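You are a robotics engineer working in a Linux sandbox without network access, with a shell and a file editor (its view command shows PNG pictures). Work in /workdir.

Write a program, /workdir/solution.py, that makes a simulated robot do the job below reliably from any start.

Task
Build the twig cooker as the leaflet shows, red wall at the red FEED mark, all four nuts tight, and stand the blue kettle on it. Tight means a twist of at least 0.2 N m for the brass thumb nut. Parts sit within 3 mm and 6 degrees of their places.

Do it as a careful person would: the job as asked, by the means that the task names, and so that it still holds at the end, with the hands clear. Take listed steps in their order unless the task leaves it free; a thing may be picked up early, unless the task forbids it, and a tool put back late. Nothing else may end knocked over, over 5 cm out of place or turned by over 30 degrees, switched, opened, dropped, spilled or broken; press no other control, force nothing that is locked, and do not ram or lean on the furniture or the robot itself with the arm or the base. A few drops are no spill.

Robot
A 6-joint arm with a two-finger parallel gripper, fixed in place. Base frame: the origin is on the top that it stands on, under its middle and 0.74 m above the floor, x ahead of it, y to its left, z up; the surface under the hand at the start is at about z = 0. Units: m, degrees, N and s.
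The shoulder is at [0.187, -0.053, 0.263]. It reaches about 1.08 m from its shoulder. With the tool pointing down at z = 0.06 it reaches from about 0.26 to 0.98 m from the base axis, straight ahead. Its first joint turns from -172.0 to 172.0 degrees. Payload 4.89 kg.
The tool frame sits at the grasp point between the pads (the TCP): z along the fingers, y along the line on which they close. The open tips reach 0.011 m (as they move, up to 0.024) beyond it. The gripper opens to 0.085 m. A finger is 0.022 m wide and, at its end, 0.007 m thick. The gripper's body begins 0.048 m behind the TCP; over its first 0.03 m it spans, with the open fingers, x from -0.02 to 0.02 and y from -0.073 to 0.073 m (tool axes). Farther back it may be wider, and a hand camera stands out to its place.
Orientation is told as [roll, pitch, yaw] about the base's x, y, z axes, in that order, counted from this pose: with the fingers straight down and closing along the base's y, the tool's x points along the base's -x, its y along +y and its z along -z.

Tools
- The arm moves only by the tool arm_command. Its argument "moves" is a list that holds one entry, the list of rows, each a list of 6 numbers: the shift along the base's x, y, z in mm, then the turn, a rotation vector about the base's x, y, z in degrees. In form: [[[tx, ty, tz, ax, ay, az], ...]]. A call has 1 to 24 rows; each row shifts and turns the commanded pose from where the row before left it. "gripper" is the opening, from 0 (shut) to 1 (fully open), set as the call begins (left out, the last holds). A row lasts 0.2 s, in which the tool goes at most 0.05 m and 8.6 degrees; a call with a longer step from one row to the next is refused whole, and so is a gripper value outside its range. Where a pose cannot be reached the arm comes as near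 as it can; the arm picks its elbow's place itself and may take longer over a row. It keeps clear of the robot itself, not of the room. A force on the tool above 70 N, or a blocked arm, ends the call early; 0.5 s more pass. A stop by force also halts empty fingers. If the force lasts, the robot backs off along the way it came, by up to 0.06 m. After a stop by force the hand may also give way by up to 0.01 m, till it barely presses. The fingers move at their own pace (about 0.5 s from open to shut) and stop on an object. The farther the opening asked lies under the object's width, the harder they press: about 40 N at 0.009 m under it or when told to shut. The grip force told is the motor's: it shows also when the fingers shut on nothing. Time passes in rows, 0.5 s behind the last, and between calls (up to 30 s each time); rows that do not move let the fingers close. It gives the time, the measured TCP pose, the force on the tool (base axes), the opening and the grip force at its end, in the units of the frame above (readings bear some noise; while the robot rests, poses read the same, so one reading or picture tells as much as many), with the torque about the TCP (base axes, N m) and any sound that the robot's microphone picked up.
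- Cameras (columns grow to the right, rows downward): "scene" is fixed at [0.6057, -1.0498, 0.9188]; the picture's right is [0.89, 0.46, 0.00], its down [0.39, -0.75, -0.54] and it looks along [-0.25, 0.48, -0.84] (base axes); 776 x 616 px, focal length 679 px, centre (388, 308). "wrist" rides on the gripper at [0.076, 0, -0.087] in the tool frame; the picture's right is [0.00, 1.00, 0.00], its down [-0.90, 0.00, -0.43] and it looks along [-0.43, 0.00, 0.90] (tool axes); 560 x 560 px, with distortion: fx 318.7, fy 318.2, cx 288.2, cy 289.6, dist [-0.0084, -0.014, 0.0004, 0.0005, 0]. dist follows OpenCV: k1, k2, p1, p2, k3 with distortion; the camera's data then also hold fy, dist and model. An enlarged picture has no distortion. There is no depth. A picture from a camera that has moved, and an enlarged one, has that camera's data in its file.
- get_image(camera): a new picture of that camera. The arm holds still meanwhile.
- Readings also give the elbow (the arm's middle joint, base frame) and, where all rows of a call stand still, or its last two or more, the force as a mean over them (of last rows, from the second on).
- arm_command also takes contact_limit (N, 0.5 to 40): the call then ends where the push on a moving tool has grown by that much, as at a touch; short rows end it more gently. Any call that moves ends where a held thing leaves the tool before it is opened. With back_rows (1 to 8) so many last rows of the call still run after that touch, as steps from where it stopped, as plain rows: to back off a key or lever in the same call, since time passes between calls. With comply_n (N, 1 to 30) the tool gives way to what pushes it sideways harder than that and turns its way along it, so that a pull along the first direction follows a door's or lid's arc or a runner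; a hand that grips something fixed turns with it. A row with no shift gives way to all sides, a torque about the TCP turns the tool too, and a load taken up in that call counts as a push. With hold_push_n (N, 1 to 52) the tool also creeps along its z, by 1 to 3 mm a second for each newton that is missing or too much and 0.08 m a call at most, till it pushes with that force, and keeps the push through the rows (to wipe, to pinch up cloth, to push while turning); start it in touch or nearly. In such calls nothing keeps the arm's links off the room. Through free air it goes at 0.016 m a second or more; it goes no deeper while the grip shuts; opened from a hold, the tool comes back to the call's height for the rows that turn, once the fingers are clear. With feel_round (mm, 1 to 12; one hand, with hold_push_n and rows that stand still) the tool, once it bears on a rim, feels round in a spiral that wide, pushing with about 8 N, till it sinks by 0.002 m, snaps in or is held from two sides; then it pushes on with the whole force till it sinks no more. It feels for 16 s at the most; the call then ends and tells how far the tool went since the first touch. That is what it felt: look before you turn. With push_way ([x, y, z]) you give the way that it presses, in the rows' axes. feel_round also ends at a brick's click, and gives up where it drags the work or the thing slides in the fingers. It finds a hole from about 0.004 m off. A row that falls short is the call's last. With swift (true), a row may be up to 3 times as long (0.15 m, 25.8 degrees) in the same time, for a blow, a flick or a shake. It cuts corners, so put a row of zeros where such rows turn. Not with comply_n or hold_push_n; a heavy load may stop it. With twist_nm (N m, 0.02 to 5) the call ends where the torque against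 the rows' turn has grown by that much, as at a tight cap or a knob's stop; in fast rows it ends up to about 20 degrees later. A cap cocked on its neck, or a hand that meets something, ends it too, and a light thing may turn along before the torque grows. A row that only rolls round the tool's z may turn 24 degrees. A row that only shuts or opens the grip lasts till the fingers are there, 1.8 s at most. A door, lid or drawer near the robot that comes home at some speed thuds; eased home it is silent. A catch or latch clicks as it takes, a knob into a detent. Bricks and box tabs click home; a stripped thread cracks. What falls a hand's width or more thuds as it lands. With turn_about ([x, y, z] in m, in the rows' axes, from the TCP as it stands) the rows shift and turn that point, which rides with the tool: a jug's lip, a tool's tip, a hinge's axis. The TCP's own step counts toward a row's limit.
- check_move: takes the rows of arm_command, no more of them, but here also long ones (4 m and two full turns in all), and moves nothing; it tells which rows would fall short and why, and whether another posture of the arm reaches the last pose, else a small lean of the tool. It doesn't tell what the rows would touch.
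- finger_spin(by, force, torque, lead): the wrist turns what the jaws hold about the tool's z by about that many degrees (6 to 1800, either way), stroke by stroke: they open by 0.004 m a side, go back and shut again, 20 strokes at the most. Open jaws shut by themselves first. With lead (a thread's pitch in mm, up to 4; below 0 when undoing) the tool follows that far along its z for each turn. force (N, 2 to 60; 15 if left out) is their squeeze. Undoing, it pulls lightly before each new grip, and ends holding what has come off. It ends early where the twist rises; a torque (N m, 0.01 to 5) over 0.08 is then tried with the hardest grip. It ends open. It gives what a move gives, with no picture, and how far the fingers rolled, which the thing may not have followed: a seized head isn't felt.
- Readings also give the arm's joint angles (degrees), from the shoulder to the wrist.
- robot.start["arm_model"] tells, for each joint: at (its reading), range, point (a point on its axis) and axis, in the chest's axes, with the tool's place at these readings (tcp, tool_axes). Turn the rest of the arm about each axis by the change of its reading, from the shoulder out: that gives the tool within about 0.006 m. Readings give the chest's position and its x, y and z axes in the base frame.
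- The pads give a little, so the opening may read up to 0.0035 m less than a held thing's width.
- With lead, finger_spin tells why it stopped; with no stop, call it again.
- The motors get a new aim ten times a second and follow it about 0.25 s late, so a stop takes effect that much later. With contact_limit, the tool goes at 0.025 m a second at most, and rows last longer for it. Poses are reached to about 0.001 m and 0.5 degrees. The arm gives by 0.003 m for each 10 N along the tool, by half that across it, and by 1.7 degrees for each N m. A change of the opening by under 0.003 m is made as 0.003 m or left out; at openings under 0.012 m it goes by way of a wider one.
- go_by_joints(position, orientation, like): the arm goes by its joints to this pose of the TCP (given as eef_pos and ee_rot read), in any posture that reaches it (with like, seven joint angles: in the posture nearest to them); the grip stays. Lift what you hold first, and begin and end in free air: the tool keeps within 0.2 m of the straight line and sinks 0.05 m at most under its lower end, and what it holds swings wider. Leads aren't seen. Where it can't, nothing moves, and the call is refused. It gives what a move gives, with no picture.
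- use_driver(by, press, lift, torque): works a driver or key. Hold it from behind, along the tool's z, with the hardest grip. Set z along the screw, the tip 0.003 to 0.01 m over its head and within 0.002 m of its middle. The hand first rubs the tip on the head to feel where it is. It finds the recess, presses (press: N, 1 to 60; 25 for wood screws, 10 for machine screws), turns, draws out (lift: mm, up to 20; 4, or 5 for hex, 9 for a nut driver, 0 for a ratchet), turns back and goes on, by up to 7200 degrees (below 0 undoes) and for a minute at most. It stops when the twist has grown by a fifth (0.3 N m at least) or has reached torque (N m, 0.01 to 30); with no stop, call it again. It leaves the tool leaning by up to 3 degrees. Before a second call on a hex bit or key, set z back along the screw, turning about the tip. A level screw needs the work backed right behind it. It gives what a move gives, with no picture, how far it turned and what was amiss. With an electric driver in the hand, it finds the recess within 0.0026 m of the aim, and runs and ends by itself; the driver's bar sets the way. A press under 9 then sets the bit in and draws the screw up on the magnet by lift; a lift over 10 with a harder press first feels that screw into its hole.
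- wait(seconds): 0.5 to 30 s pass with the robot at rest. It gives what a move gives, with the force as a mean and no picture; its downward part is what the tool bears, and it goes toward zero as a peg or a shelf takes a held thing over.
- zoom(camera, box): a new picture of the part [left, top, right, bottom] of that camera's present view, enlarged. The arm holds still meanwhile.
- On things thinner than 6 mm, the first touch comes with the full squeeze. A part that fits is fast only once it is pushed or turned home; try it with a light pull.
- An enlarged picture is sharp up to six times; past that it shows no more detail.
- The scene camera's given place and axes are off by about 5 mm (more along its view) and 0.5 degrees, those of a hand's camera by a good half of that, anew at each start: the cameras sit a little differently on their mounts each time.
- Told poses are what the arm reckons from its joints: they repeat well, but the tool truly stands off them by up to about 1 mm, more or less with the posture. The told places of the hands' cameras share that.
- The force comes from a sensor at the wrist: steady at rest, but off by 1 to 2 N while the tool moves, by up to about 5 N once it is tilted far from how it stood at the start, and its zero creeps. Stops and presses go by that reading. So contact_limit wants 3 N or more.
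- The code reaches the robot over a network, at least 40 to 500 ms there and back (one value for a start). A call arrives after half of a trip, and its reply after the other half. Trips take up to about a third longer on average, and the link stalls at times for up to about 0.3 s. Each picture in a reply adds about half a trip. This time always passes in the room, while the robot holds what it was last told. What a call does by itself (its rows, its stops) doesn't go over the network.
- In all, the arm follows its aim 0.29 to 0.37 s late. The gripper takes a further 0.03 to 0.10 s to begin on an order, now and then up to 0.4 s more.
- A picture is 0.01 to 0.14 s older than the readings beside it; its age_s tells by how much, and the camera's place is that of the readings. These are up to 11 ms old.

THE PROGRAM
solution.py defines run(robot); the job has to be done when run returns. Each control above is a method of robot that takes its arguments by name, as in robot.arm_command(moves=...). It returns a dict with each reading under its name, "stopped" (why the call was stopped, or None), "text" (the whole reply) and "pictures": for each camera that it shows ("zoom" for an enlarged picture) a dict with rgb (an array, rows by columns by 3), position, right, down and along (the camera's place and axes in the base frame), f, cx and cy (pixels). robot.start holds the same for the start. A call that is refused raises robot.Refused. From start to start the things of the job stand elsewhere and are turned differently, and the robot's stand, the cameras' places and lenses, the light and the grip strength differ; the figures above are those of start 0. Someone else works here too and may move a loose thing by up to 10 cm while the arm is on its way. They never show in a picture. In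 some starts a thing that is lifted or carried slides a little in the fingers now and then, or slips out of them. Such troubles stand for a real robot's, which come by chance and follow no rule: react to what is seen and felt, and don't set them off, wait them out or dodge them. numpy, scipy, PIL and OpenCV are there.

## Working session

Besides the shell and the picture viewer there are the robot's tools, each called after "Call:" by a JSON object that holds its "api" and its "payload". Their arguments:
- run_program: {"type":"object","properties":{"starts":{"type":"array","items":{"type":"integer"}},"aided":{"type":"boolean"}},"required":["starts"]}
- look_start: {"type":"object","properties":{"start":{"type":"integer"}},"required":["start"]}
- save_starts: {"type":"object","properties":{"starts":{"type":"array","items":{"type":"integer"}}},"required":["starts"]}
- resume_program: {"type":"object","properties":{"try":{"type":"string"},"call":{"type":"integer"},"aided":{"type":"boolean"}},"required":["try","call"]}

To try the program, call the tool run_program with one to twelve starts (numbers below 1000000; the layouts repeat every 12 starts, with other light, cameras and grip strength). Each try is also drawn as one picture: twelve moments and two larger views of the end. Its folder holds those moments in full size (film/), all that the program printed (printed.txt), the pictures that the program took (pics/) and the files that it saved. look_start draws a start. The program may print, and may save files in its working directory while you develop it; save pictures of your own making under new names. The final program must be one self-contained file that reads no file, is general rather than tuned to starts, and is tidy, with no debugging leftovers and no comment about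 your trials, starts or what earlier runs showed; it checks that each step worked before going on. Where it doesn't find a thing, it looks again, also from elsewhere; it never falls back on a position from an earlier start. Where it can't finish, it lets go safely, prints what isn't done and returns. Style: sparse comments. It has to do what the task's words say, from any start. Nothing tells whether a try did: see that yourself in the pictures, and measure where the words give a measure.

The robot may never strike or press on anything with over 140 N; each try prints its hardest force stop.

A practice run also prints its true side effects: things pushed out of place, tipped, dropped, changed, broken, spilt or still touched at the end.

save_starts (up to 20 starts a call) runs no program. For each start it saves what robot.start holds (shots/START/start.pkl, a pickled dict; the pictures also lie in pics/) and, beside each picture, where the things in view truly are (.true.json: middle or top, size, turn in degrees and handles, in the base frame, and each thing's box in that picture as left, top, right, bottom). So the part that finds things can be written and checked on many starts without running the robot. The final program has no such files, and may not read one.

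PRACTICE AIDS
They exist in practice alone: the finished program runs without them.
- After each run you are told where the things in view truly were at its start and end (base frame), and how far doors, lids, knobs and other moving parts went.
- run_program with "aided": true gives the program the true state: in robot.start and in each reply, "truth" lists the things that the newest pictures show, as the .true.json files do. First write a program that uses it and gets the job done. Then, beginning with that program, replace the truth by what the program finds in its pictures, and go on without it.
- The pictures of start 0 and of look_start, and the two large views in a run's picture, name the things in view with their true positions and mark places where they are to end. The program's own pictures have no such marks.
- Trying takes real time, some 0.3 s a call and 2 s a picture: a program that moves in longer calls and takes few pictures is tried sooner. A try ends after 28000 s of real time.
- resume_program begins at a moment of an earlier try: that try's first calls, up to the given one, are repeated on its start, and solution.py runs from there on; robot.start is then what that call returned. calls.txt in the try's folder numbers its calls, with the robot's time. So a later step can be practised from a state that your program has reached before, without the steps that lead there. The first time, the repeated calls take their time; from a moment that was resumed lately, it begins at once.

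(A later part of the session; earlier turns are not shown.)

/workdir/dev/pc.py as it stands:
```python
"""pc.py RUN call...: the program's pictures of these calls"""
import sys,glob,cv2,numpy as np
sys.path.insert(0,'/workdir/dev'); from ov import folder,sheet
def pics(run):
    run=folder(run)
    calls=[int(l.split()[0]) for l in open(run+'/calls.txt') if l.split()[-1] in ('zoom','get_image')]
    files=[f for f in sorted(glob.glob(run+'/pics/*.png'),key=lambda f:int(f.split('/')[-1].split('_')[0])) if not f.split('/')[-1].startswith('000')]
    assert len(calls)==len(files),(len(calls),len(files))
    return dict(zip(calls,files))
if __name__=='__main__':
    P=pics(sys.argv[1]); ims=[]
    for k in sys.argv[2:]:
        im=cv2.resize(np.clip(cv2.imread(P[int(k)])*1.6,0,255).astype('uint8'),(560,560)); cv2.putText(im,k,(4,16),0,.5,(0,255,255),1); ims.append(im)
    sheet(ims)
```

```bash
cd /workdir && sed -n 470,900p solution.py
```

```text
            total[box] += cv2.dilate(np.clip((gx * c + gy * s) * 5 - 3.8, 0, 1) * strength, np.ones((2, 2)))
        return (total * scale).astype(np.uint16)

    best, yaws = np.zeros((ny, nx), np.uint16), np.zeros((ny, nx), np.float32)
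    for yaw in np.arange(-period / 2, period / 2, min(10, np.degrees(1.5 * cell / size))):
        score = np.zeros((ny, nx), np.uint16)
        for edge in turned(edges, pose(yaw=yaw)):
            j, i = np.rint(edge[:2] / cell + 0.5).astype(int) + pad
            out = np.cross(edge[3:6], UP)
            out *= np.sign(out @ edge[6:9])
            way = round(np.arctan2(out[1], out[0]) * 8 / np.pi) % 16
            score += response(round(edge[2], 3), tuple(edge[9:]), way)[i:i + ny, j:j + nx]
        yaws[score > best] = yaw
        best = np.maximum(best, score)
    found = []
    for _ in range(count):
        i, j = np.unravel_index(best.argmax(), best.shape)
        found.append((area @ pose(xs[j + pad], ys[i + pad], 0, yaws[i, j]), best[i, j] / 255 / len(edges)))
        cv2.circle(best, (int(j), int(i)), int(min(size, 0.02) / cell) + 2, 0, -1)
    return found


SHOULDER = np.array([0.06, 0, 0.263])
MAST = -106.5  # past this angle of the first joint the forearm may meet the mast on the robot's stand


def wrist_of(T):
    """First joint, the axis of the arm's bends, and the way from the fourth joint to the fifth for a tool pose."""
    wrist = T[:3, 3] - 0.242 * T[:3, 2] - SHOULDER
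    first = np.arctan2(wrist[1], wrist[0]) - np.arcsin(min(1, 0.134 / norm(wrist[:2])))
    side = np.array([-np.sin(first), np.cos(first), 0])
    out = np.cross(T[:3, 2], side)
    return first, side, out / norm(out)


def posture(T):
    """First joint, distance from shoulder to wrist, and last joint for a tool pose."""
    first, _, out = wrist_of(T)
    last = np.arctan2(T[:3, 1] @ out, -T[:3, 0] @ out)
    return np.degrees(first), norm(wrist_joints(T)[-1] - SHOULDER), np.degrees(last)


def wrist_joints(T):
    _, side, out = wrist_of(T)
    return T[:3, 3] - np.cumsum([0.242 * T[:3, 2], 0.1 * out, 0.134 * side], axis=0)


def in_reach(T):
    first, stretch, last = posture(T)
    radius = norm((wrist_joints(T)[0] - SHOULDER)[:2])
    return first > MAST and 0.17 < stretch < 0.808 and abs(last) < 169 and radius > 0.255


def raised(T, height):
    """T lifted to that height, or as near as the arm stretches."""
    lifted = (moved(T, UP * lift) for lift in np.arange(height - T[2, 3], 0, -0.005))
    return next((A for A in lifted if posture(A)[1] < 0.81), T)


def swung(T, angle):
    return pose(*SHOULDER, angle) @ pose(*-SHOULDER) @ T


def eased(T, ends):
    """A pose on the way between two ends, kept off the mast and within the arm's stretch as well as they are."""
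    (first, *firsts), (stretch, *stretches), _ = zip(*map(posture, [T, *ends]))
    inward = -T[:3, 3] * (1, 1, 0) / norm(T[:2, 3])
    return swung(moved(T, inward * max(0, stretch - max(0.81, *stretches))), max(0, min(MAST, *firsts) - first))


def to_polar(T):
    """Distance, bearing and height of the tool, its yaw counted the way that the last joint turns, and its lean."""
    axis = np.cross(-UP, T[:3, 2])
    lean = axis / (norm(axis) + 1e-12) * np.arccos(np.clip(-T[2, 2], -1, 1))
    yaw = yaw_of(inv(nudge(np.r_[0, 0, 0, lean])) @ T)
    first, _, last = posture(T)
    yaw += 360 * round((first - last - yaw) / 360)
    return np.r_[norm(T[:2, 3]), np.arctan2(T[1, 3], T[0, 3]), T[2, 3], yaw, apply(pose(yaw=-yaw), lean)]


def from_polar(c):
    return pose(c[0] * np.cos(c[1]), c[0] * np.sin(c[1]), c[2], c[3]) @ nudge(np.r_[0, 0, 0, c[4:]]) @ DOWN


class Arm:
    def __init__(self, robot):
        self.robot, self.mount = robot, np.eye(4)
        self.note(robot.start)

    def note(self, reply):
        roll, pitch, yaw = reply['ee_rot']
        self.at = pose(*reply['eef_pos'], yaw, pitch, roll) @ DOWN
        self.reply, self.width = reply, reply['grip_width']
        return reply.get('stopped')

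    def send(self, rows, **options):
        for i in range(0, len(rows), 24):
            stopped = self.note(self.robot.arm_command(moves=[np.array(rows[i:i + 24], float).tolist()], **options))
            if stopped:
                return stopped
        return None

    def rows_to(self, T, pace):
        a, b = to_polar(self.at), to_polar(T)
        d = b - a
        way, turn = norm([d[0], d[1] * max(a[0], b[0]), d[2]]), abs(d[3]) + np.degrees(norm(d[4:]))
        n = int(max(way / pace, turn / 7.5)) + 1
        while True:
            steps = np.r_[0.5, np.ones(n), 0.5] if n > 2 else np.ones(n)
            path = [self.at] + [eased(from_polar(a + d * t), (self.at, T)) for t in np.cumsum(steps) / steps.sum()]
            rows = np.array([np.r_[(B - A)[:3, 3] * 1000, turn_between(A, B)] for A, B in zip(path, path[1:])])
            if n > 200 or (norm(rows.reshape(-1, 2, 3), axis=2) < (48, 8.4)).all():
                return rows
            n += 1

    def go(self, T, pace=0.035, **options):
        for _ in range(4):
            stopped = self.send(self.rows_to(T, pace), **options)
            if stopped:
                break
            if norm(self.at[:3, 3] - T[:3, 3]) < 0.005 and norm(turn_between(self.at, T)) < 2:
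                return
        raise Trouble(f'the arm did not get to {T[:3, 3].round(3)}: {stopped}')

    def rise(self, height):
        """Goes up, and swings away from the mast."""
        while True:
            self.move(UP * max(0, height - self.at[2, 3]), 0.035)
            if posture(self.at)[0] > MAST + 3:
                return
            self.go(swung(self.at, 3))

    def travel(self, T, height, **options):
        """Up to height, across and down."""
        start, end = raised(self.at, height), raised(T, height)
        if start[2, 3] > self.at[2, 3] + 0.003:
            self.go(start)
        self.go(end, **options)
        if end[2, 3] > T[2, 3] + 0.001:
            self.go(T)

    def shift(self, way, step, **options):
        n = int(np.ceil(norm(way) / step - 1e-6)) or 1
        return self.send([np.r_[np.array(way) * 1000 / n, 0, 0, 0]] * n, **options)

    def move(self, way, step):
        stopped = self.shift(way, step)
        if stopped:
            raise Trouble(stopped)

    def roll(self, angle, first=(0, 0, 0), sink=0.0, pace=23.5, **options):
        """Shifts by first while the fingers move, then turns about the tool's axis."""
        n = int(abs(angle) / pace) + 1
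        rows = [np.r_[np.array(first) * 1000, 0, 0, 0]] * bool(np.any(first)) + [np.zeros(6)]
        return self.send(rows + [np.r_[0, 0, -sink * 1000 / n, self.at[:3, 2] * angle / n]] * n, **options)

    def line_up(self, T, point, within):
        """Brings a point that rides with the tool to its place, from above, so that the joints' play is taken up."""
        for tries in range(8):
            off, turn = apply(T, point) - apply(self.at, point), turn_between(self.at, T)
            if tries and norm(off[:2]) < within and norm(turn) < 0.35 and abs(off[2]) < 0.002:
                break
            turn *= norm(turn) > 0.2
            off -= np.cross(np.radians(turn), self.at[:3, :3] @ point)
            gain = 1 if tries < 2 else 0.7
            first = np.r_[off * gain * 1000 + UP * 6, turn * gain]
            n = int(max(norm(first[:3]) / 30, norm(first[3:]) / 6)) + 1
            stopped = self.send([first / n] * n + [(0, 0, -2, 0, 0, 0)] * 3)
            if stopped:
                raise Trouble(stopped)

    def grip(self, width):
        self.send([np.zeros(6)] * 2, gripper=float(np.clip(width / 0.085, 0, 1)))

    def look(self, points=None):
        """A picture from the hand, enlarged round the points."""
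        box = [0, 0, 560, 560]
        if points is not None:
            q = apply(inv(self.at @ CAMERA @ self.mount), points)
            uv = np.clip(q[:, :2] / np.maximum(q[:, 2:], 0.01) * 319 + 289, 0, 560)
            half = np.clip(np.ptp(uv, axis=0).max() / 2 + 14, 60, 280)
            middle = np.clip((uv.min(0) + uv.max(0)) / 2, half, 560 - half)
            box = [int(v) for v in np.r_[middle - half, middle + half]]
        if box[2] - box[0] > 500:
            picture = self.robot.get_image(camera='wrist')['pictures']['wrist']
        else:
            picture = self.robot.zoom(camera='wrist', box=box)['pictures']['zoom']
        return View(picture, self.mount).past(self.at, hand_boxes(self.width)[:-2])

    def sight(self, point, distance, last=None, tip=0):
        """The handiest tool pose from which the camera sees the point from that far, the last joint near last."""
        last = posture(self.at)[2] if last is None else last
        bearing, options = np.degrees(np.arctan2(point[1], point[0] - 0.06)), []
        for lean in (0, 15, -15, 30, -30, 45):
            for turn in range(-150, 151, 15):
                T = pose(*point, bearing, -lean) @ pose(yaw=-15 - turn, pitch=-tip) @ DOWN
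                T = T @ pose(pitch=-14) @ pose(z=-distance) @ pose(pitch=14) @ pose(*-CAMERA[:3, 3])
                if in_reach(T):
                    options.append((abs(lean) / 15 + abs(posture(T)[2] - last) / 50, T))
        if not options:
            raise Trouble(f'the camera cannot be brought over {point.round(2)}')
        return min(options, key=lambda option: option[0])[1]


@dataclass(eq=False)
class Part:
    name: str
    count: int
    edges: object          # outline where it waits
    held: object           # outline in the fingers and in its place
    rest: float            # height of its underside where it waits
    period: float          # turn that leaves it looking the same
    boxes: np.ndarray
    width: float           # between the pads
    grasps: list
    unseen: float = 0      # how far it may slide in the fingers without the camera telling
    holder: tuple = ()     # boxes of what it waits in
    fallen: object = None  # outline when it has fallen over
    lies: tuple = ()       # its poses over a spot of the table after a fall
    alike: tuple = ()      # turns that leave it lying the same
    turning: tuple = ()    # grasps that turn it up again
    play: float = 0.016    # how much wider the fingers open round it
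    least: float = 0.65    # share of its outline that a search has to meet

    def between(self, width):
        return abs(width - self.width) < 0.0015 + self.width / 8

    def points(self, T):
        return apply(T, filled(self.boxes))

    def middle(self, T):
        return apply(T, self.boxes[0].mean(0))

    def covers(self, T, point):
        low, high = self.boxes[0]
        return (abs(apply(inv(T), point) - (low + high) / 2) < np.maximum((high - low) / 2, (0.015, 0.015, 0.1))).all()

    def outline(self, T):
        return self.fallen if self.fallen and has_fallen(T) else self.edges


def grasps(spots, z, depth, leans=(0, 10, -10, 20, -20), rolls=(0,)):
    """Tool poses in a part's frame with the point (x, y, z) that deep between the pads; spots hold x, y and yaw."""
    return [pose(x, y, z, yaw, 0, roll) @ pose(pitch=-lean) @ DOWN @ pose(z=depth - 0.024)
            for x, y, yaw in spots for lean in leans for roll in rolls]


def across(step, x=0.0):
    return [(x, 0, yaw) for yaw in range(0, 360, step)]


def along_rim(radius, bearings):
    return [(*pose(yaw=a)[:2, 0] * radius, a + side) for a in bearings for side in (90, -90)]


def slot(height):
    """The rack round a sheet: its base and a pair of ribs."""
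    return np.r_[block(0.049, 0.02, -0.01, 0), block(0.035, 0.0095, 0, height)]


POST = Part('post', 4, post_edges, held_post_edges, 0.012, 90, block(0.01, 0.01, 0, 0.1), 0.02,
            grasps(across(90), 0.085, 0.016, (0, 8, -8, 16, -16, 22, 28, 34, 40)),
            holder=np.r_[block(0.025, 0.025, -0.012, 0), block(0.003, 0.003, 0, 0.028)], fallen=fallen_post_edges,
            lies=[pose(z=z, pitch=-90) @ pose(z=-0.05) for z in (0.01, 0.022)] + [pose(), pose(z=0.012)],
            alike=[pose(), pose(z=0.1, roll=180)],
            turning=(grasps(across(180), 0.08, 0.001, (45, -45, 52, -52, 58, -58))
                     + grasps(across(180), 0.05, 0.004, (75, -75, 90, -90))))
PAN = Part('ash pan', 1, pan_edges, pan_rim_edges, 0, 10, block(0.055, 0.055, 0, 0.024), 0.003,
           grasps(along_rim(0.056, range(0, 360, 15)), 0.016, 0.009, (0, 12, -12)))
GRATE = Part('grate', 1, grate_edges, grate_edges, 0, 180,
             np.r_[block(0.055, 0.055, 0, 0.009), block(0.014, 0.014, 0.009, 0.027)], 0.028,
             grasps(across(15), 0.02, 0.007))
WALL = Part('vented wall', 3, wall_edges, held_wall_edges, 0.01, 180, block(0.058, 0.001, 0, 0.099), 0.002,
            grasps(across(180), 0.085, 0.014, (0, 10, -10, 20, -20, 30, -30)), 0.025,
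            holder=slot(0.021), fallen=fallen_wall_edges,
            lies=[pose(z=0.072, roll=34) @ pose(z=-0.0495), pose(z=0.01)])
FEED_WALL = Part('feed wall', 1, feed_wall_edges, held_wall_edges, 0.01, 180, WALL.boxes, 0.002,
                 WALL.grasps, 0.025, WALL.holder)
PLATE = Part('top plate', 1, plate_edges, near_plate_edges, 0, 90,
             np.r_[block(0.078, 0.078, 0, 0.003), block(0.044, 0.044, 0.003, 0.019)], 0.0055,
             grasps(along_rim(0.0438, range(45, 360, 90)), 0.012, 0.007, (0, 10, -10)))
UPSIDE_DOWN = pose(z=0.018, pitch=180)
NUT = Part('nut', 4, nut_edges, nut_edges, 0, 10, block(0.012, 0.012, 0, 0.0175), 0.025,
           grasps(across(15), 0.012, 0.007, (0,)) + grasps(across(30), 0.012, 0.005, (14, -14))
           + grasps(across(30), 0.012, 0.002, (28, -28)),
           fallen=fallen_nut_edges,
           lies=[pose(z=0.012, pitch=-90) @ pose(z=-0.011), pose(z=0.0048, pitch=-53), UPSIDE_DOWN,
                 pose(), pose(z=0.01)],
           alike=[pose(yaw=yaw) for yaw in range(0, 180, 30)],
           turning=(grasps(across(180), 0.013, 0.002, (28, -28, 38, -38, 45, -45, 52, -52))
                    + grasps(across(180), 0.013, 0.004, (75, -75, 90, -90))
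                    + [G @ pose(0.01) for G in grasps(across(180), 0.014, 0.003, (123,))]))
FLAT = pose(y=0.012, z=0.0015, roll=90)  # a bar's pose when it lies on a face
LOW_BAR = Part('bar with its notch up', 1, bar_edges, held_bar_edges, 0.01, 180, block(0.06, 0.0015, 0, 0.024), 0.003,
               grasps(across(180), 0.018, 0.006, (0, 10, -10)), 0.013,
               holder=slot(0.008), fallen=posed(flat_bar_edges, inv(FLAT)),
               lies=[pose(z=z) @ FLAT for z in (0, 0.01, 0.018, NUT_TOP)] + [pose(), pose(z=0.01)], least=0.85)
TOP_BAR = replace(LOW_BAR, name='bar with its notch down',
                  grasps=grasps([(-0.021, 0, 180), (0.021, 0, 0)], 0.018, 0.006, (0, 10, -10)))
FLAT_BAR = Part('fallen bar', 0, flat_bar_edges, flat_bar_edges, 0, 360, block(0.06, 0.012, 0, 0.003), 0.024,
                grasps([spot for x in np.linspace(-0.05, 0.05, 7) for spot in across(180, x)], 0, 0.0007, (0,)),
                play=0.006)
PRESSED_BAR = replace(FLAT_BAR, width=0, play=0, grasps=grasps(
    [(x, y, yaw) for x in (0, 0.02, -0.02) for y in (0, 0.004, -0.004) for yaw in (90, -90)], 0.003, 0, (0,)))
KETTLE = Part('kettle', 1, kettle_edges, kettle_edges, 0, 360,
              np.r_[block(0.05, 0.05, 0, 0.06), block(0.045, 0.007, 0.06, 0.119),
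                    block(0.012, 0.007, 0.03, 0.062, 0.062)], 0.014,
              grasps(across(180), 0.112, 0.016, (0, 10, -10, 20, -20, 30, -30), (0, 12, -12, 24, -24)))
BARS = (TOP_BAR, LOW_BAR)
# In the order of the search: parts that could pass for another one come before it.
KINDS = [(KETTLE,), (GRATE,), (PLATE,), (PAN,), (POST,), (FEED_WALL,), (WALL,), (NUT,), BARS]
PARTS = [part for kind in KINDS for part in kind]

HEARTH_BOXES = np.vstack([block(0.088, 0.099, 0, FLOOR, y=-0.011)]
                         + [block(0.003, 0.003, FLOOR, ROD_TOP, x, y) for x, y in RODS])
STAND = block(0.05, 0.215, 0.068, 0.102, 0.102)  # the front of the robot's own stand

# The leaflet's steps: the part, its place in the hearth's frame (x, y, z, yaw), and how deep it goes in.
STEPS = ([(POST, (x, y, FLOOR, 0), ROD_TOP - FLOOR) for x, y in RODS]
         + [(PAN, (0, 0, FLOOR, 0), 0), (GRATE, (0, 0, FLOOR + 0.018, 0), 0.007)]
         + [(WALL, (x, y, FLOOR, yaw), 0.1) for x, y, yaw in ((0, ROD, 0), (-ROD, 0, 90), (ROD, 0, 90))]
         + [(FEED_WALL, (0, -ROD, FLOOR, 0), 0.1), (PLATE, (0, 0, POST_TOP, 0), ROD_TOP - POST_TOP)]
         + [(NUT, (x, y, PLATE_TOP, 0), ROD_TOP - PLATE_TOP) for x, y in RODS]
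         + [(LOW_BAR, (0, 0, 0.1225, 0), 0.008), (TOP_BAR, (0, 0, 0.1225, 90), 0.024), (KETTLE, (0, 0, 0.1465, 0), 0)])


# How far a pose may be off: x, y, z in metres, then the turns about them in degrees.
ON_TABLE = (0.005, 0.005, 0.0005, 0.01, 0.01, 3)
TUMBLED = (0.004, 0.004, 0.004, 6, 6, 0.01)
ASKEW = (0.004, 0.004, 0.004, 6, 6, 6)
IN_PLACE = (0.0015, 0.0015, 0.002, 0.3, 0.3, 1.5)
IN_HAND = (0.0015, 0.0006, 0.002, 1, 1.5, 0.3)
SHEET_IN_HAND = (0.0001, 0.0006, 0.005, 0.4, 0.01, 0.3)
SEEN = 0.5  # share of an outline that has to be met
TABLE = (0.65, 0.5)  # how far from the hearth things are sought
RACK = (0.008, 0.3)  # how far from the feed wall's slot the other sheets are sought
LEAFLET = 0.2  # how far behind the hearth's middle the leaflet may begin
CRAMPED = 1000  # cost of a pose in which the hand may touch something
THREAD, PITCH, SWING = 0.006, 0.001, 165  # a nut's way on its thread, its pitch, and half a stroke of the wrist


class Job:
    def __init__(self, robot):
        self.robot, self.arm = robot, Arm(robot)
        self.hearth = self.rack = None
        self.loose, self.built = [], []   # parts with their poses: in the base frame, and in the hearth's
        self.part = self.hold = None      # what the fingers hold, and its pose in the tool frame
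        self.origin = self.place = None   # where that was taken, and where in the hearth's frame it goes
        self.tried = []                   # the grasps of this step so far
        self.seen = []                    # the parts as they were first found

    def count(self, part):
        return sum(p is part for p, _ in self.built)

    def waiting(self, part):
        return [T for p, T in self.loose if p is part]

    def forget(self, part):
        self.loose = [(p, T) for p, T in self.loose if p is not part]

    def strike(self, P):
        self.loose = [(p, T) for p, T in self.loose if T is not P]

    # Finding things

    def past_cooker(self, view, parts=PARTS):
        for part, place in self.built:
            if part in parts:
                view = view.past(self.hearth @ place, part.boxes)
        return view.past(self.arm.at @ self.hold, self.part.boxes) if self.part else view

    def landmarks(self):
        """The outline by which the cooker is known at this stage, and the parts that may hide it."""
        if self.count(TOP_BAR):
            return screwed_edges, BARS
        return (closed_edges, (NUT, LOW_BAR)) if self.count(PLATE) else (hearth_edges, PARTS)

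    def spot_hearth(self):
        """Finds the hearth from afar, with a hint from the scene camera where its last place is no help."""
        arm, H = self.arm, self.hearth
        model, period = (self.landmarks()[0], 90) if self.count(PLATE) else (base_edges, 360)
        for tries, last in enumerate((0, 70, -70, 0, 110, -110)):
            if self.hearth is None or tries > 2:
                scene = View(self.robot.get_image(camera='scene')['pictures']['scene'])
                H = search([scene], base_edges, np.eye(4), (1, 1), 360, 1)[0][0]
            arm.travel(arm.sight(H[:3, 3] + UP * 0.04, 0.48 if self.part else 0.42, last), 0.38)
            view = self.past_cooker(arm.look(), ())
            T, share = fit([view], model, search([view], model, H, (0.15, 0.15), period, 1)[0][0], ON_TABLE, 0.006)
            if share > SEEN:
                self.hearth = T
                return
        raise Trouble('the hearth is not to be found')

    def measure_hearth(self):
        """Measures the bare hearth from several sides, and with it how the hand's camera sits."""
        arm, side = self.arm, np.sign(posture(self.arm.at)[2]) or 1
        self.spot_hearth()
        views, H = [], self.hearth
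        sights = (0, 0.42, 0), (100, 0.3, 0), (100, 0.27, 20), (0, 0.25, 0), (-100, 0.27, 20), (-100, 0.33, -15)
        for last, distance, tip in sights:
            arm.travel(arm.sight(H[:3, 3] + UP * 0.04, distance, last * side, tip), 0)
            views.append(arm.look(apply(H, filled(HEARTH_BOXES * 1.2, 1))))
        H, share, mount = fit(views, hearth_edges, H, (0.01, 0.01, 0.001, 0.05, 0.05, 3), 0.008, np.eye(4))
        if share < 0.75:
            raise Trouble('the views of the hearth do not agree')
        self.hearth, arm.mount = H, mount

    def refit_hearth(self):
        """Whether the hearth is still about where it was; follows it if it has crept."""
        model, hiding = self.landmarks()
        view = self.past_cooker(self.arm.look(), hiding)
        if len(view.outline(model, self.hearth)) < 12:
            return True
        H, share = fit([view], model, self.hearth, (0.0015, 0.0015, 0.0002, 0.01, 0.01, 0.5), 0.003)
        if share > SEEN:
            self.hearth = H
        return share > SEEN

    def spot(self, views, part, area, half, period, count, lies=None, least=0):
        """The best places of a part in these pictures, as it waits or as it may lie."""
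        area, found, kept = pose(*area[:2, 3], 0, yaw_of(area)), [], []
        spread = ASKEW if part in BARS else TUMBLED
        for A in lies or [pose(z=part.rest)]:
            model = posed(part.outline(A), A)
            for T, score in search(views, model, area, half, period, count + 4 + self.count(part)):
                T, share = fit(views, model, T, ON_TABLE, 0.006)
                T, share = fit(views, part.fallen, T @ A, spread, 0.005) if has_fallen(A) else (T @ A, share)
                leans = has_fallen(A) and part is WALL and share > 0.72  # its top edge would pass for an upright wall
                found.append((share + score / 2 + leans, share, T))
        for _, share, T in sorted(found, key=lambda f: -f[0]):
            x, y, z = middle = part.middle(T)
```

```bash
cd /workdir && sed -n 900,1400p solution.py
```

```text
            x, y, z = middle = part.middle(T)
            taken = any(p.covers(A, middle) for p, A in self.loose + [(part, A) for A in kept])
            edge_of_stand = part.unseen and x < STAND[0, 1, 0] + 0.01 and abs(y) < STAND[0, 1, 1] + 0.01
            edge_of_leaflet = part in BARS and apply(inv(self.hearth), middle)[1] > LEAFLET - 0.05
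            in_cooker = norm(middle[:2] - self.hearth[:2, 3]) < 0.095 and z < PLATE_TOP
            if share > max(least, part.least) and not (taken or edge_of_stand or edge_of_leaflet or in_cooker):
                kept.append(T)
        return kept[:count]

    def tour(self, sights, height, points=None):
        """Pictures from those of the sights that the arm can reach."""
        views = []
        for sight in sights:
            try:
                T = self.arm.sight(*sight)
            except Trouble:
                continue
            self.arm.travel(T, height)
            views.append(self.past_cooker(self.arm.look(points)))
        return views

    def spot_in_rack(self, views, part, count):
        """Walls or bars in the slots of the rack, which gets a closer look if some are missing."""
        found = self.spot(views, part, self.rack, RACK, 8, count)
        if len(found) < count:
            views = []
            for y in (-0.1, 0.1):
                half = apply(self.rack, filled(block(0.06, 0.07, 0, part.boxes[0, 1, 2], y=y), 1))
                views += self.tour([(half.mean(0) + self.rack[:3, 1] * k, 0.33) for k in (-0.04, 0.04)], 0.3, half)
            found = max(found, self.spot(views, part, self.rack, RACK, 8, count, least=0.8), key=len)
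        return found

    def survey(self, y, distance):
        """Finds all the parts that wait to be fitted."""
        self.loose = []
        views = self.tour([(apply(self.hearth, (x, y, 0)), distance) for x in (0.38, 0.15, -0.15, -0.38)], 0.3)
        for kind in KINDS:
            wanted, found = [p for p in kind for _ in range(p.count - self.count(p))], []
            if wanted and self.rack is not None and kind in ((WALL,), BARS):
                found = self.spot_in_rack(views, kind[0], len(wanted))
            if wanted and not found and (self.rack is None or kind[0] is not WALL):
                found = self.spot(views, kind[0], self.hearth, TABLE, kind[0].period, len(wanted))
            if found and kind[0] is FEED_WALL:
                self.rack = found[0]
            self.loose += zip(wanted, found)
        self.seen = max(self.seen, list(self.loose), key=len)
        return views

    def examine(self, part, P):
        """Looks closely round P, from three sides, for a part that may have fallen."""
        middle, side = part.middle(P), np.sign(posture(self.arm.at)[2]) or 1
        self.loose = [(p, T) for p, T in self.loose if not (T is P or p is part and p.covers(T, middle))]
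        if apply(inv(self.hearth), middle)[1] > LEAFLET:
            return False
        views = self.tour([(middle, 0.35, last * side, 10) for last in (100, 0, -100)], 0.26,
                          middle + filled(block(0.08, 0.08, -0.01, 0.03), 1))
        found = self.spot(views, part, pose(*middle), (0.07, 0.07), 360, 1, part.lies)
        self.loose += [(part, T) for T in found]
        return bool(found)

    def nearest(self, part):
        """The next part of that kind. A leaning wall comes first, other fallen parts come last."""
        if not self.loose:
            self.survey(-0.07, 0.47)
        if part.lies and self.origin is not None:
            self.examine(part, self.origin)
        for y, distance in ((-0.07, 0.47), (-0.2, 0.4), (0.1, 0.44)):
            if not self.waiting(part):
                views = self.survey(y, distance)
                if part.lies and len(self.waiting(part)) < part.count - self.count(part):
                    any(self.examine(part, T) for T in self.spot(views, part, self.hearth, TABLE, 360, 3, part.lies))
        if not self.waiting(part):
            raise Trouble(f'the {part.name} is not to be found')
        return min(self.waiting(part), key=lambda T: (has_fallen(T) != (part is WALL), norm(T[:2, 3])))

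    def recheck(self, part, spread, slack=0):
        """Looks whether the part is still there, and just where. A sheet may be off lengthwise by slack."""
        P, flat, lean = self.origin, pose(*part.middle(self.origin), yaw_of(self.origin)), int(part is FEED_WALL)
        view = self.arm.look(None if has_fallen(P) else np.vstack([part.points(P @ pose(x)) for x in (-slack, slack)]))
        in_cooker = apart(P, self.hearth) < 0.1 and not part.unseen
        model = posed(part.held if in_cooker and not has_fallen(P) else part.outline(P), inv(flat) @ P)
        spread = np.add(spread, (0, 0, 0, lean, 0, 0))
        T, share = fit([view], model, flat, spread, 1.3 * spread[0])
        if (slack or lean) and share < 0.95:
            starts = [T @ pose(x, roll=roll) for x in set(np.linspace(-slack, slack, 9)) for roll in {0, lean, -lean}]
            fits = [fit([view], model, A, spread, 0.006) for A in starts]
            T, share = max(fits, key=lambda f: f[1] * len(view.outline(model, f[0])) - 100 * apart(f[0], T))
        flipped = (part is NUT and not has_fallen(P)
                   and fit([view], part.fallen, P @ UPSIDE_DOWN, spread, 0.006)[1] > share - 0.2)
        if share < SEEN or flipped:
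            self.forget(part)
            raise Trouble(f'the {part.name} is not where it was')
        self.strike(P)
        self.origin = T @ inv(flat) @ P
        self.loose.append((part, self.origin))
        return view

    def refit_hold(self):
        """Measures how the part sits in the fingers, where it may have slid down; gives how far it has moved."""
        part, old, tool = self.part, self.hold, self.arm.at
        view = self.arm.look(np.vstack([part.points(moved(tool @ old, -UP * sink)) for sink in (0, 0.025)]))

        def best(starts):
            fits = [fit([view], posed(part.held, old), T, SHEET_IN_HAND if part.unseen else IN_HAND) for T in starts]
            costs = [3 * norm((T - tool)[:3, 3]) + 0.01 * norm(turn_between(tool, T)) - share for T, share in fits]
            return fits[np.argmin(costs)]

        slid = [moved(tool, -UP * sink) for sink in np.arange(0, 0.026, 0.012 if part.unseen else 0.004)]
        T, share = best([T @ pose(y=y) for T in slid for y in (0, 0.001, -0.001)])
        if share < 0.7 and not part.unseen:
            T, share = best([T @ pose(x, pitch=pitch) for T in [T] + slid[:5]
                             for x in (0, 0.004, -0.004) for pitch in (0, 4, -4, 8, -8)])
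        hold = inv(tool) @ T @ old
        unclear = [0, 2] if part.unseen else [1] if part is PAN else []  # the ways that the camera tells poorly
        hold[unclear, 3] = old[unclear, 3]
        if share < SEEN or not part.between(self.arm.width):
            raise Trouble(f'the {part.name} is not in the fingers as it should be')
        self.hold = hold
        return norm((hold - old)[:3, 3])

    # Taking and carrying

    def cooker(self):
        return apply(self.hearth, np.vstack([filled(HEARTH_BOXES)] + [p.points(T) for p, T in self.built]))

    def obstacles(self, part, P):
        """Points that fill all that stands round the part at P."""
        things = [p.points(T) for p, T in self.loose if T is not P]
        if has_fallen(P) or not len(part.holder):
            things += [apply(T, filled(p.holder)) for p, T in self.seen if len(p.holder)]
        return np.vstack([self.cooker(), filled(STAND), *things])

    def effort(self, part, tool, points, margin):
        """What it costs to bring the open hand there, by its lean, its lack of room and the twist of the wrist."""
        opening, joints = part.width + part.play, wrist_joints(tool)
        if tool[2, 2] > -0.45 or not (in_reach(tool) and in_reach(moved(tool, UP * 0.14))):
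            return np.inf
        if apply(tool, filled(hand_boxes(opening), 1))[:, 2].min() < 0 or joints[:, 2].min() < 0.08:
            return np.inf
        room = min(clearance(tool, opening, points), norm(points - joints[:, None], axis=2).min() - 0.07)
        _, y, z = apply(inv(self.hearth), joints).T
        behind = np.minimum(y - LEAFLET - 0.15 * z, 0.4 - z).max()
        twist = abs(posture(tool)[2])
        return ((1 + tool[2, 2]) * 30 + max(0, margin - room) * 2000 + CRAMPED * (room < 0) + max(0, behind) * 200
                + twist / 200 + 100 * (twist > 160))

    def picks(self, part, P, grasps):
        """The grasps that the arm can bring to the part at P, each with its cost."""
        around = self.obstacles(part, self.origin)
        for G in grasps:
            again = sum(apart(T, P @ G) < 0.005 and norm(turn_between(T, P @ G)) < 12 for T in self.tried)
            cost = self.effort(part, P @ G, around, 0.012) + 10 * again
            if cost < np.inf:
                yield cost, G

    def best(self, part, options, limit=np.inf):
        cost, *choice = min(options, key=lambda option: option[0], default=[np.inf])
        if cost >= limit:
            self.forget(part)
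            raise Trouble(f'the {part.name} is out of reach')
        return choice

    def plan(self, part, P, places):
        """The grasp, and the one of the equal places, that the arm reaches with most room and least lean."""
        cooker = self.cooker()
        return self.best(part, [(cost + self.effort(part, self.hearth @ place @ G, cooker, 0.008), G, place)
                                for cost, G in self.picks(part, P, part.grasps) for place in places])

    def safe_height(self, T):
        """The height of the tool, turned like T, at which hand and load pass over everything."""
        points, top = filled(hand_boxes(self.arm.width), 1), 0.175 if self.count(LOW_BAR) else 0.16
        if self.part:
            points = np.vstack([points, self.part.points(self.hold @ pose(z=-self.part.unseen))])
        return top - min((points @ A[2, :3]).min() for A in (T, self.arm.at))

    def hover(self, part, T):
        self.tried.append(T)
        height = max(self.safe_height(T), T[2, 3] + 0.04)
        self.arm.travel(moved(T, UP * (height - T[2, 3])), height, gripper=(part.width + part.play) / 0.085)

    def grasp(self, part, G):
        arm, closing = self.arm, (self.origin @ G)[:3, 1]
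        back = UP - closing * closing[2]
        arm.go(moved(self.origin @ G, back / norm(back) * 0.03), 0.005, contact_limit=6)
        self.recheck(part, ON_TABLE)
        arm.go(self.origin @ G, 0.005, contact_limit=6)
        self.recheck(part, (0.002, 0.002, 0.0005, 0.01, 0.01, 1))
        arm.grip(0)
        if not part.between(arm.width):
            raise Trouble(f'the fingers missed the {part.name}')
        self.strike(self.origin)
        del self.tried[-1]
        self.part, self.hold = part, inv(G)
        self.hold[[0, 2], 3] = (inv(arm.at) @ self.origin)[[0, 2], 3]
        self.lift()

    def take(self, part, places):
        self.place = None
        self.origin = self.nearest(part)
        if has_fallen(self.origin) and part in BARS:
            return self.take_flat(part, places)
        if has_fallen(self.origin) and part.lies:
            (self.stand_up if part is WALL else self.turn_up)(part)
            raise Trouble(f'the {part.name} had fallen over')
        G, self.place = self.plan(part, self.origin, places)
        self.hover(part, self.origin @ G)
        view = self.recheck(part, ON_TABLE, 0.032 if part.unseen else 0)
        if part is LOW_BAR and notch(view, self.origin, 0, 0.024) < 0.25:
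            self.loose = [(BARS[p is TOP_BAR] if p in BARS else p, T) for p, T in self.loose]
            self.origin = None
            raise Trouble('this is the other bar')
        self.grasp(part, G)
        self.refit_hold()

    def lift(self):
        """Lifts the part, first drawing it out if it stands under the robot's stand."""
        points = self.part.points(self.origin)
        out = STAND[0, 1, 0] + 0.012 - points[abs(points[:, 1]) < STAND[0, 1, 1] + 0.01, 0].min(initial=1)
        if out > 0:
            self.arm.move(UP * 0.004, 0.002)
            self.arm.move((out, 0, 0), 0.005)
            self.origin = moved(self.origin, (out, 0, 0))
        self.arm.move(UP * 0.04, 0.005)

    def let_go(self, part):
        arm = self.arm
        arm.grip(part.width + part.play)
        self.part = None
        arm.go(moved(arm.at, UP * max(0.06, self.safe_height(arm.at) - arm.at[2, 3])))

    def set_down(self, P):
        arm, part = self.arm, self.part
        T = moved(P @ inv(self.hold), UP * (0.025 + part.unseen))
        arm.travel(T, self.safe_height(T))
        arm.shift(-UP * (0.03 + part.unseen), 0.001, contact_limit=4)
        self.origin = P
        self.let_go(part)

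    # Fallen parts

    def free_spots(self, around):
        """Roomy spots of the table, between places where things have stood."""
        places = np.array([p.middle(T)[:2] for p, T in self.seen] + [self.hearth[:2, 3]])
        spots, kept = (places[:, None] + places).reshape(-1, 2) / 2, []
        room = KDTree(around[:, :2]).query(spots)[0]
        for i in np.argsort(-room):
            if room[i] > 0.03 and all(norm(spots[i] - other) > 0.06 for other in kept):
                kept.append(spots[i])
        return kept[:6]

    def turn_up(self, part):
        """Sets a fallen part down on a free spot: upright, or else lying so that the next grasp can stand it up."""
        around = self.obstacles(part, self.origin)
        tree, righting = KDTree(around), [A @ G for A in part.alike for G in part.turning if G[2, 2] < -0.5]
        goals = [pose(*spot, 0.002, yaw) @ A for spot in self.free_spots(around) for yaw in range(0, 360, 30)
                 for A in (pose(), part.lies[0])]
        goals = [(45 + min(self.effort(part, T @ G, around, 0.012) for G in righting) if has_fallen(T) else 0, T)
                 for T in goals if tree.query(part.points(T))[0].min() > 0.02]
        picks = [(cost, G, A) for A in part.alike for cost, G in self.picks(part, self.origin @ A, part.turning)]
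        options = [(cost + self.effort(part, T @ G, around, 0.02) + ahead, A @ G, T @ inv(A))
                   for cost, G, A in sorted(picks, key=lambda pick: pick[0])[:24] for ahead, T in goals]
        G, goal = self.best(part, options, CRAMPED + 150)
        self.hover(part, self.origin @ G)
        self.grasp(part, G)
        self.set_down(goal)

    def stand_up(self, part):
        """Sweeps a leaning wall upright by its top edge, so that it drops back into its slot."""
        arm, P, edge = self.arm, self.origin, (0, 0, 0.099)
        lean, upright = np.degrees(np.arctan2(P[2, 1], P[2, 2])), pose(*P[:3, 3], yaw_of(P))
        T = upright @ self.best(part, self.picks(part, upright, part.grasps))[0]
        tips = apply(T, [(0.011, 0, 0.024), (-0.011, 0, 0.024)])
        T = moved(T, UP * (apply(upright, edge)[2] - 0.006 - tips[:, 2].min()))
        path = [moved(T, apply(upright @ pose(roll=lean * k), edge) - apply(upright, edge))
                for k in np.linspace(1, -0.04, 7)]
        self.hover(part, path[0])
        arm.go(path[0], 0.005, contact_limit=6)
        for T in path:
            arm.go(moved(T, upright[:3, 1] * np.sign(lean) * 0.008), 0.005, contact_limit=8)
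        self.strike(P)
        self.origin = upright
        self.let_go(part)

    def make_room(self):
        """Draws a flat bar lengthwise under the fingertips if the fingers have no room beside it."""
        arm, P, around = self.arm, self.origin, self.obstacles(FLAT_BAR, self.origin)
        goals = [moved(P, P[:3, 0] * (x, x, 0)) for x in np.arange(-8, 9) / 100]
        goal, = self.best(FLAT_BAR, [(cost + 300 * apart(T, P) + 150 * (apart(T, P) > 0), T)
                                     for T in goals for cost, _ in self.picks(FLAT_BAR, T, FLAT_BAR.grasps)])
        if apart(goal, P) > 0:
            G, = self.best(PRESSED_BAR, [(cost + self.effort(PRESSED_BAR, goal @ G, around, 0.012)
                                          + 100 * apart(goal @ G, P), G)
                                         for cost, G in self.picks(PRESSED_BAR, P, PRESSED_BAR.grasps)])
            self.hover(PRESSED_BAR, P @ G)
            arm.go(moved(P @ G, UP * 0.004), 0.005, contact_limit=6)
            arm.send([np.zeros(6)] * 8 + [np.r_[(goal - P)[:3, 3] * 1000 / 16, 0, 0, 0]] * 16, hold_push_n=5)
            self.origin = goal
            self.let_go(PRESSED_BAR)
            raise Trouble('the fallen bar had to be drawn clear')

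    def take_flat(self, part, places):
        """Lays a flat bar across the front nuts, its upper edge outward, and takes it by its faces from there."""
        arm, shelf, fold = self.arm, pose(0, -ROD - 0.003, NUT_TOP), pose(roll=-30)
        self.strike(self.origin)
        self.origin = self.origin @ inv(FLAT)
        arm.travel(arm.sight(self.origin[:3, 3], 0.25), 0.26)
        view = self.recheck(FLAT_BAR, ON_TABLE)
        self.strike(self.origin)
        self.origin[2, 3] -= FLAT_BAR.points(self.origin)[:, 2].min(initial=0)
        if (notch(view, self.origin, -0.006, 0.003) > notch(view, self.origin, 0.006, 0.003)) != (part is LOW_BAR):
            self.origin = self.origin @ pose(yaw=180)
        if apart(self.origin, self.hearth @ shelf) > 0.008 or norm(turn_between(self.origin, self.hearth)) > 10:
            self.make_room()
            G, shelf = self.plan(FLAT_BAR, self.origin, [shelf @ pose(yaw=yaw) for yaw in (0, 5, -5)])
            self.hover(FLAT_BAR, self.origin @ G)
            self.grasp(FLAT_BAR, G)
            self.set_down(self.hearth @ shelf)
            raise Trouble(f'the {part.name} had fallen over')
        self.origin = self.origin @ FLAT
        G, self.place = self.plan(part, self.origin @ fold, places)
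        self.hover(part, self.origin @ fold @ G)
        arm.grip(0.033)
        self.grasp(part, fold @ G)  # the closing fingers tip it up and push it out a little
        self.origin, self.hold = self.origin @ fold, self.hold @ fold @ pose(z=-0.004)

    # Placing

    def tool_for(self, above):
        return moved(self.hearth @ self.place @ inv(self.hold), UP * above)

    def above(self):
        return (self.arm.at @ self.hold - self.hearth @ self.place)[2, 3]

    def aim(self, entry):
        arm, over = self.arm, entry + 0.005 + self.part.unseen
        for tries in range(2):
            if tries:
                self.spot_hearth()
            T = self.tool_for(over + 0.025)
            arm.travel(T, self.safe_height(T))
            self.refit_hold()
            if self.refit_hearth():
                break
        if self.part is NUT:
            rod = apply(self.hearth @ self.place, filled(block(0.02, 0.02, 0, 0.05), 1))
            view = self.past_cooker(arm.look(rod), [NUT])
            H, share = fit([view], rod_edges, self.hearth, (0.001, 0.001, 0.0002, 0.01, 0.01, 0.01), 0.002)
            self.hearth = H if share > SEEN else self.hearth
        for _ in range(2):
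            arm.line_up(self.tool_for(over), self.hold[:3, 3], 0.0003)
            if self.refit_hold() < 0.0012:
                break

    def lower(self, entry):
        """Lowers the part till it bears, feeling for the way in at a rim. Tells whether it is surely home."""
        arm, part = self.arm, self.part
        seat = THREAD if part is NUT else 0
        leeway = 0.0008 if part is PLATE else 0.0025 + (0.002 if part in BARS else part.unseen)
        stopped = arm.shift(-UP * (self.above() - max(entry - 0.008, seat)), 0.0008, contact_limit=4)
        for tries in range(3):
            if not stopped and self.above() > seat + 0.008 + part.unseen:
                stopped = arm.shift(-UP * (self.above() - seat - 0.004 - part.unseen), 0.004, contact_limit=8)
            stopped = stopped or arm.shift(-UP * (self.above() - seat + 0.008), 0.001, contact_limit=6)
            if not part.between(arm.width):
                raise Trouble(f'the {part.name} has left the fingers')
            if self.above() > seat + 0.0025 and not part.unseen:
                self.refit_hold()
            if self.above() < seat + leeway or tries == 2:
                break
            arm.send([np.zeros(6)] * 3, hold_push_n=6, feel_round=2 if part.unseen else 3, push_way=[0, 0, -1])
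            if norm(turn_between(arm.at, self.tool_for(0))) > 4:
                raise Trouble(f'the {part.name} has turned the hand')
            stopped = None
        if self.above() > seat + 0.0025 + part.unseen:
            raise Trouble(f'the {part.name} does not go in')
        return self.above() < seat + 0.0025

    def inspect(self, part, sure):
        """Where the part sits and whether that is its place. In doubt, it turns the camera to other sides."""
        arm, place, views = self.arm, self.hearth @ self.place, []
        model, middle = part.edges if part.unseen else part.held, (0, 0, part.boxes[0, 1, 2])
        seat, way = THREAD if part is NUT else 0, -np.sign(posture(arm.at)[2] + 1e-6)
        for tries in range(3):
            if tries:
                arm.roll(70 * way, pace=8)
            views.append(self.past_cooker(arm.look(part.points(place))))
            starts = [moved(place, UP * (seat + up)) for up in ((0, 0.005, -0.005, 0.01) if tries else (0,))]
            fits = [fit(views, model, T, IN_PLACE) for T in starts]
            T, share = max(fits, key=lambda f: f[1] - 10 * abs((f[0] - starts[0])[2, 3]))
            off = apply(T, middle) - apply(starts[0], middle)
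            hangs = part is PLATE and (part.points(T) - part.points(place))[:, 2].max() > 0.0018  # caught on a rod
            good = share > SEEN and norm(off[:2]) < 0.0025 and off[2] < 0.0035 and not hangs
            if good and (sure or tries):
                break
        return T if share > SEEN else self.stray(part, views), good

    def stray(self, part, views):
        """Where a round or flat part lies that has missed its place by a good bit, if it lies there at all."""
        if part.lies or part.unseen:
            return None
        steps = np.linspace(-0.021, 0.021, 7)
        starts = [self.hearth @ self.place @ pose(x, y, z) for x in steps for y in steps for z in (0, 0.015)]
        T, share = max((fit(views, part.held, T, ASKEW, 0.006) for T in starts), key=lambda f: f[1])
        return T if share > part.least else None

    def screw(self, N):
        """Runs the nut down in strokes of the wrist, then tightens it."""
        arm, seat, opening = self.arm, self.hearth @ self.place, (NUT.width + 0.011) / 0.085
        T = pose(*N[:3, 3], yaw_of(arm.at)) @ NUT.grasps[0]
        arm.go(moved(T, UP * 0.03), gripper=opening)
        arm.go(T, 0.005, contact_limit=6)
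        for _ in range(12):
            arm.roll(-SWING - posture(arm.at)[2], gripper=opening)
            N, share = fit([arm.look(NUT.points(N))], nut_edges, N, (0.002, 0.002, 0.003, 0.01, 0.01, 0.01))
            if share < SEEN or apart(N, seat) > 0.004:
                raise Trouble('the nut is not on its rod')
            off = (N @ NUT.grasps[0] - arm.at)[:3, 3]
            stopped = arm.roll(2 * SWING, first=off * 0.7, sink=PITCH * SWING / 180, gripper=0, twist_nm=0.22)
            if stopped and N[2, 3] < seat[2, 3] + 0.0012:
                break
        if N[2, 3] > seat[2, 3] + 0.0012:
            raise Trouble('the nut does not run down')
        for twist, pace in ((0.3, 4), (0.3, 10), (0.25, 10), (0.22, 10)):
            arm.roll(-60 - posture(arm.at)[2], gripper=opening)
            if 'torque grew' in (arm.roll(60, pace=pace, gripper=0, twist_nm=twist) or ''):
                self.let_go(NUT)
                return
        raise Trouble('the nut does not come tight')

    def accept(self, part, sure):
        """Checks the part in its place, and screws it down if it is a nut."""
        T, good = self.inspect(part, sure)
        self.strike(self.origin)
        if not good:
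            self.forget(part)
            self.place = None
            if T is not None:
                self.loose, self.origin = self.loose + [(part, T)], None
            raise Trouble(f'the {part.name} is not in its place')
        if part is NUT:
            self.screw(T)
        self.built.append((part, self.place))

    def install(self, part, place, entry):
        if self.part is None and self.place is not None and apart(self.arm.at, self.hearth @ self.place) < 0.08:
            return self.accept(part, False)
        if self.part and self.place is None:
            self.set_down(self.origin)
        if self.part is None:
            self.take(part, [pose(*place) @ pose(yaw=turn) for turn in np.arange(0, 360, max(part.period, 30))])
        self.aim(entry)
        sure = self.lower(entry)
        self.let_go(part)
        self.accept(part, sure)

    # When a step does not work

    def back_off(self):
        arm = self.arm
        if self.part and not self.part.between(arm.width):
            self.loose.append((self.part, self.origin))
            self.part = None
        if not self.part and arm.reply['gripper_force'] > 5:
            arm.grip(arm.width + 0.016)
        arm.shift(UP * max(0.02, self.safe_height(arm.at) - arm.at[2, 3]), 0.01)

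    def persist(self, action, *arguments):
        self.origin, self.place, self.tried = None, None, []
        for left in reversed(range(20)):
            try:
                return action(*arguments)
            except (Trouble, self.robot.Refused) as trouble:
                print(f'{trouble}; trying again' if left else trouble)
                self.back_off()
                if len(self.tried) == 2 and not self.part:
                    self.loose = []
        raise Trouble('giving up')

    def withdraw(self):
        """Sets down what is still held where it was taken, and takes the hand clear."""
        arm = self.arm
        if self.part:
            self.set_down(self.origin)
        arm.shift(UP * max(0, 0.38 - arm.at[2, 3]), 0.03)


def run(robot):
    job = Job(robot)
    try:
        job.arm.rise(0.38)
        job.persist(job.measure_hearth)
        for step in STEPS:
            job.persist(job.install, *step)
        print('The cooker is built and the kettle stands on it.')
    except Exception as trouble:
        print(f'{trouble}. Not done:', ', '.join(part.name for part, _, _ in STEPS[len(job.built):]))
    try:
        job.withdraw()
    except (Trouble, robot.Refused) as trouble:
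        print(f'Could not withdraw: {trouble}')
```

```bash
cd /workdir && sed -n 500,600p runs/053_start711/calls.txt | grep -v arm_command | tr '\n' ';'; cat dev/pn.py; cat mk.py; cat dev/ed.py; cat mkfinal.py
```

```text
503 1081.0 s zoom;507 1089.2 s zoom;510 1098.9 s zoom;513 1108.4 s zoom;516 1117.9 s zoom;519 1128.0 s zoom;522 1137.5 s zoom;525 1147.4 s zoom;532 1161.6 s zoom;534 1167.9 s zoom;536 1171.2 s zoom;539 1175.9 s zoom;546 1187.4 s zoom;548 1192.0 s zoom;550 1196.5 s zoom;553 1206.6 s get_image;555 1209.6 s get_image;557 1213.5 s get_image;559 1217.1 s get_image;562 1223.9 s zoom;566 1229.2 s zoom;570 1234.7 s zoom;574 1240.0 s zoom;577 1252.8 s zoom;579 1257.4 s zoom;581 1261.9 s zoom;583 1268.2 s zoom;586 1272.9 s zoom;590 1283.2 s get_image;592 1287.4 s get_image;594 1291.3 s get_image;596 1294.7 s get_image;599 1301.8 s zoom;import sys,json; sys.path.insert(0,'/workdir/dev')
from ov import *
from pc import pics
S=lib()
def load(f):
    d=json.load(open(f[:-4]+'.json')); d=d.get('camera',d) if isinstance(d.get('camera'),dict) else d
    return dict(d,rgb=cv2.imread(f)[...,::-1].copy())
def setup(run,H0):
    P=pics(run); ks=sorted(P)
    def tool(p):
        v=S.View(p); return v.told@S.inv(S.CAMERA)
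    def V(k,mount=np.eye(4),w=0.003):
        p=load(P[k]); return S.View(p,mount).past(tool(p),S.hand_boxes(w)[:-2]), tool(p)
    views=[V(k,w=.085)[0] for k in ks[2:8]]
    H,share,mount=S.fit(views,S.hearth_edges,H0,(0.01,0.01,0.001,0.05,0.05,3),0.008,np.eye(4))
    print('hearth',S.show(H),share,S.show(mount))
    return P,V,H,mount
if __name__=='__main__':
    P,V,H,mount=setup('049_start610',S.pose(.282,-.541,0,85))
    for k in (150,154,157,162,164,166):
        v,T=V(k,mount,0.003 if k<160 else 0.019)
        print(k,'tool in hearth',S.show(S.inv(H)@T))
"""mk.py LAST [RUN K]: development build; HACK=name adds dev/h_name.py"""
import sys,glob,pickle,base64,os
src=''.join(open(f).read() for f in ['src/a_geo.py','src/dev.py','src/b_models.py','src/c_vision.py','src/c_search.py','src/d_arm.py']+sorted(glob.glob('src/e_*.py')))
open('dev/cur.py','w').write(src)
if len(sys.argv)>1:
    res=None
    if len(sys.argv)>2:
        run=glob.glob(f'runs/{sys.argv[2]}*')[0]; k=int(sys.argv[3]); b=pickle.load(open(run+'/states.pkl','rb'))[k]
        res=(k,base64.b64encode(b).decode()); print(run,'call',pickle.loads(b)['call'])
    hack=open(f"dev/h_{os.environ['HACK']}.py").read() if 'HACK' in os.environ else ''
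    open('solution.py','w').write(src+f'RESUME, LAST = {res!r}, {sys.argv[1]}\n'+open('dev/main.py').read()+hack)
def sub(path, old, new, n=1):
    path='/workdir/src/'+path
    s=open(path).read(); assert s.count(old)>=1, (path, old[:60]); assert n==0 or s.count(old)==n, (path, old[:60], s.count(old))
    open(path,'w').write(s.replace(old,new))
def between(path, a, b, new):
    path='/workdir/src/'+path
    s=open(path).read(); i=s.index(a); j=s.index(b,i+1)
    open(path,'w').write(s[:i]+new+s[j:])
"""Clean build of solution.py from src/."""
import re
parts=[]
for name in 'a_geo b_models c_vision c_search d_arm e_parts e_z_job z_run'.split():
    parts.append(''.join(l for l in open(f'src/{name}.py') if not l.rstrip().endswith('# DEV')).strip('\n'))
open('solution.py','w').write('\n\n\n'.join(parts)+'\n')
```

```bash
cd /workdir && python dev/pc.py 053_start711 532 534 536 539 546 548 550 553 555 557 559 562 && cp v/a.png v/a1.png && python dev/pc.py 053_start711 566 570 574 577 579 581 583 586 590 592 594 596 && cp v/a.png v/a2.png; sed -n 526,590p runs/053_start711/calls.txt | tr '\n' ';'
```

```text
526 1151.2 s arm_command;527 1153.5 s arm_command;528 1155.6 s arm_command;529 1157.2 s arm_command;530 1158.6 s arm_command;531 1161.3 s arm_command;532 1161.6 s zoom;533 1167.6 s arm_command;534 1167.9 s zoom;535 1170.9 s arm_command;536 1171.2 s zoom;537 1173.0 s arm_command;538 1175.6 s arm_command;539 1175.9 s zoom;540 1178.3 s arm_command;541 1180.3 s arm_command;542 1181.9 s arm_command;543 1183.3 s arm_command;544 1184.5 s arm_command;545 1187.1 s arm_command;546 1187.4 s zoom;547 1191.6 s arm_command;548 1192.0 s zoom;549 1196.2 s arm_command;550 1196.5 s zoom;551 1201.3 s arm_command;552 1206.3 s arm_command;553 1206.6 s get_image;554 1209.3 s arm_command;555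 1209.6 s get_image;556 1213.2 s arm_command;557 1213.5 s get_image;558 1216.8 s arm_command;559 1217.1 s get_image;560 1222.1 s arm_command;561 1223.5 s arm_command;562 1223.9 s zoom;563 1225.5 s arm_command;564 1227.5 s arm_command;565 1228.9 s arm_command;566 1229.2 s zoom;567 1230.8 s arm_command;568 1233.0 s arm_command;569 1234.4 s arm_command;570 1234.7 s zoom;571 1236.3 s arm_command;572 1238.3 s arm_command;573 1239.7 s arm_command;574 1240.0 s zoom;575 1249.3 s arm_command;576 1252.5 s arm_command;577 1252.8 s zoom;578 1257.0 s arm_command;579 1257.4 s zoom;580 1261.6 s arm_command;581 1261.9 s zoom;582 1267.8 s arm_command;583 1268.2 s zoom;584 1269.8 s arm_command;585 1272.6 s arm_command;586 1272.9 s zoom;587 1274.5 s arm_command;588 1276.5 s arm_command;589 1282.8 s arm_command;590 1283.2 s get_image;
```

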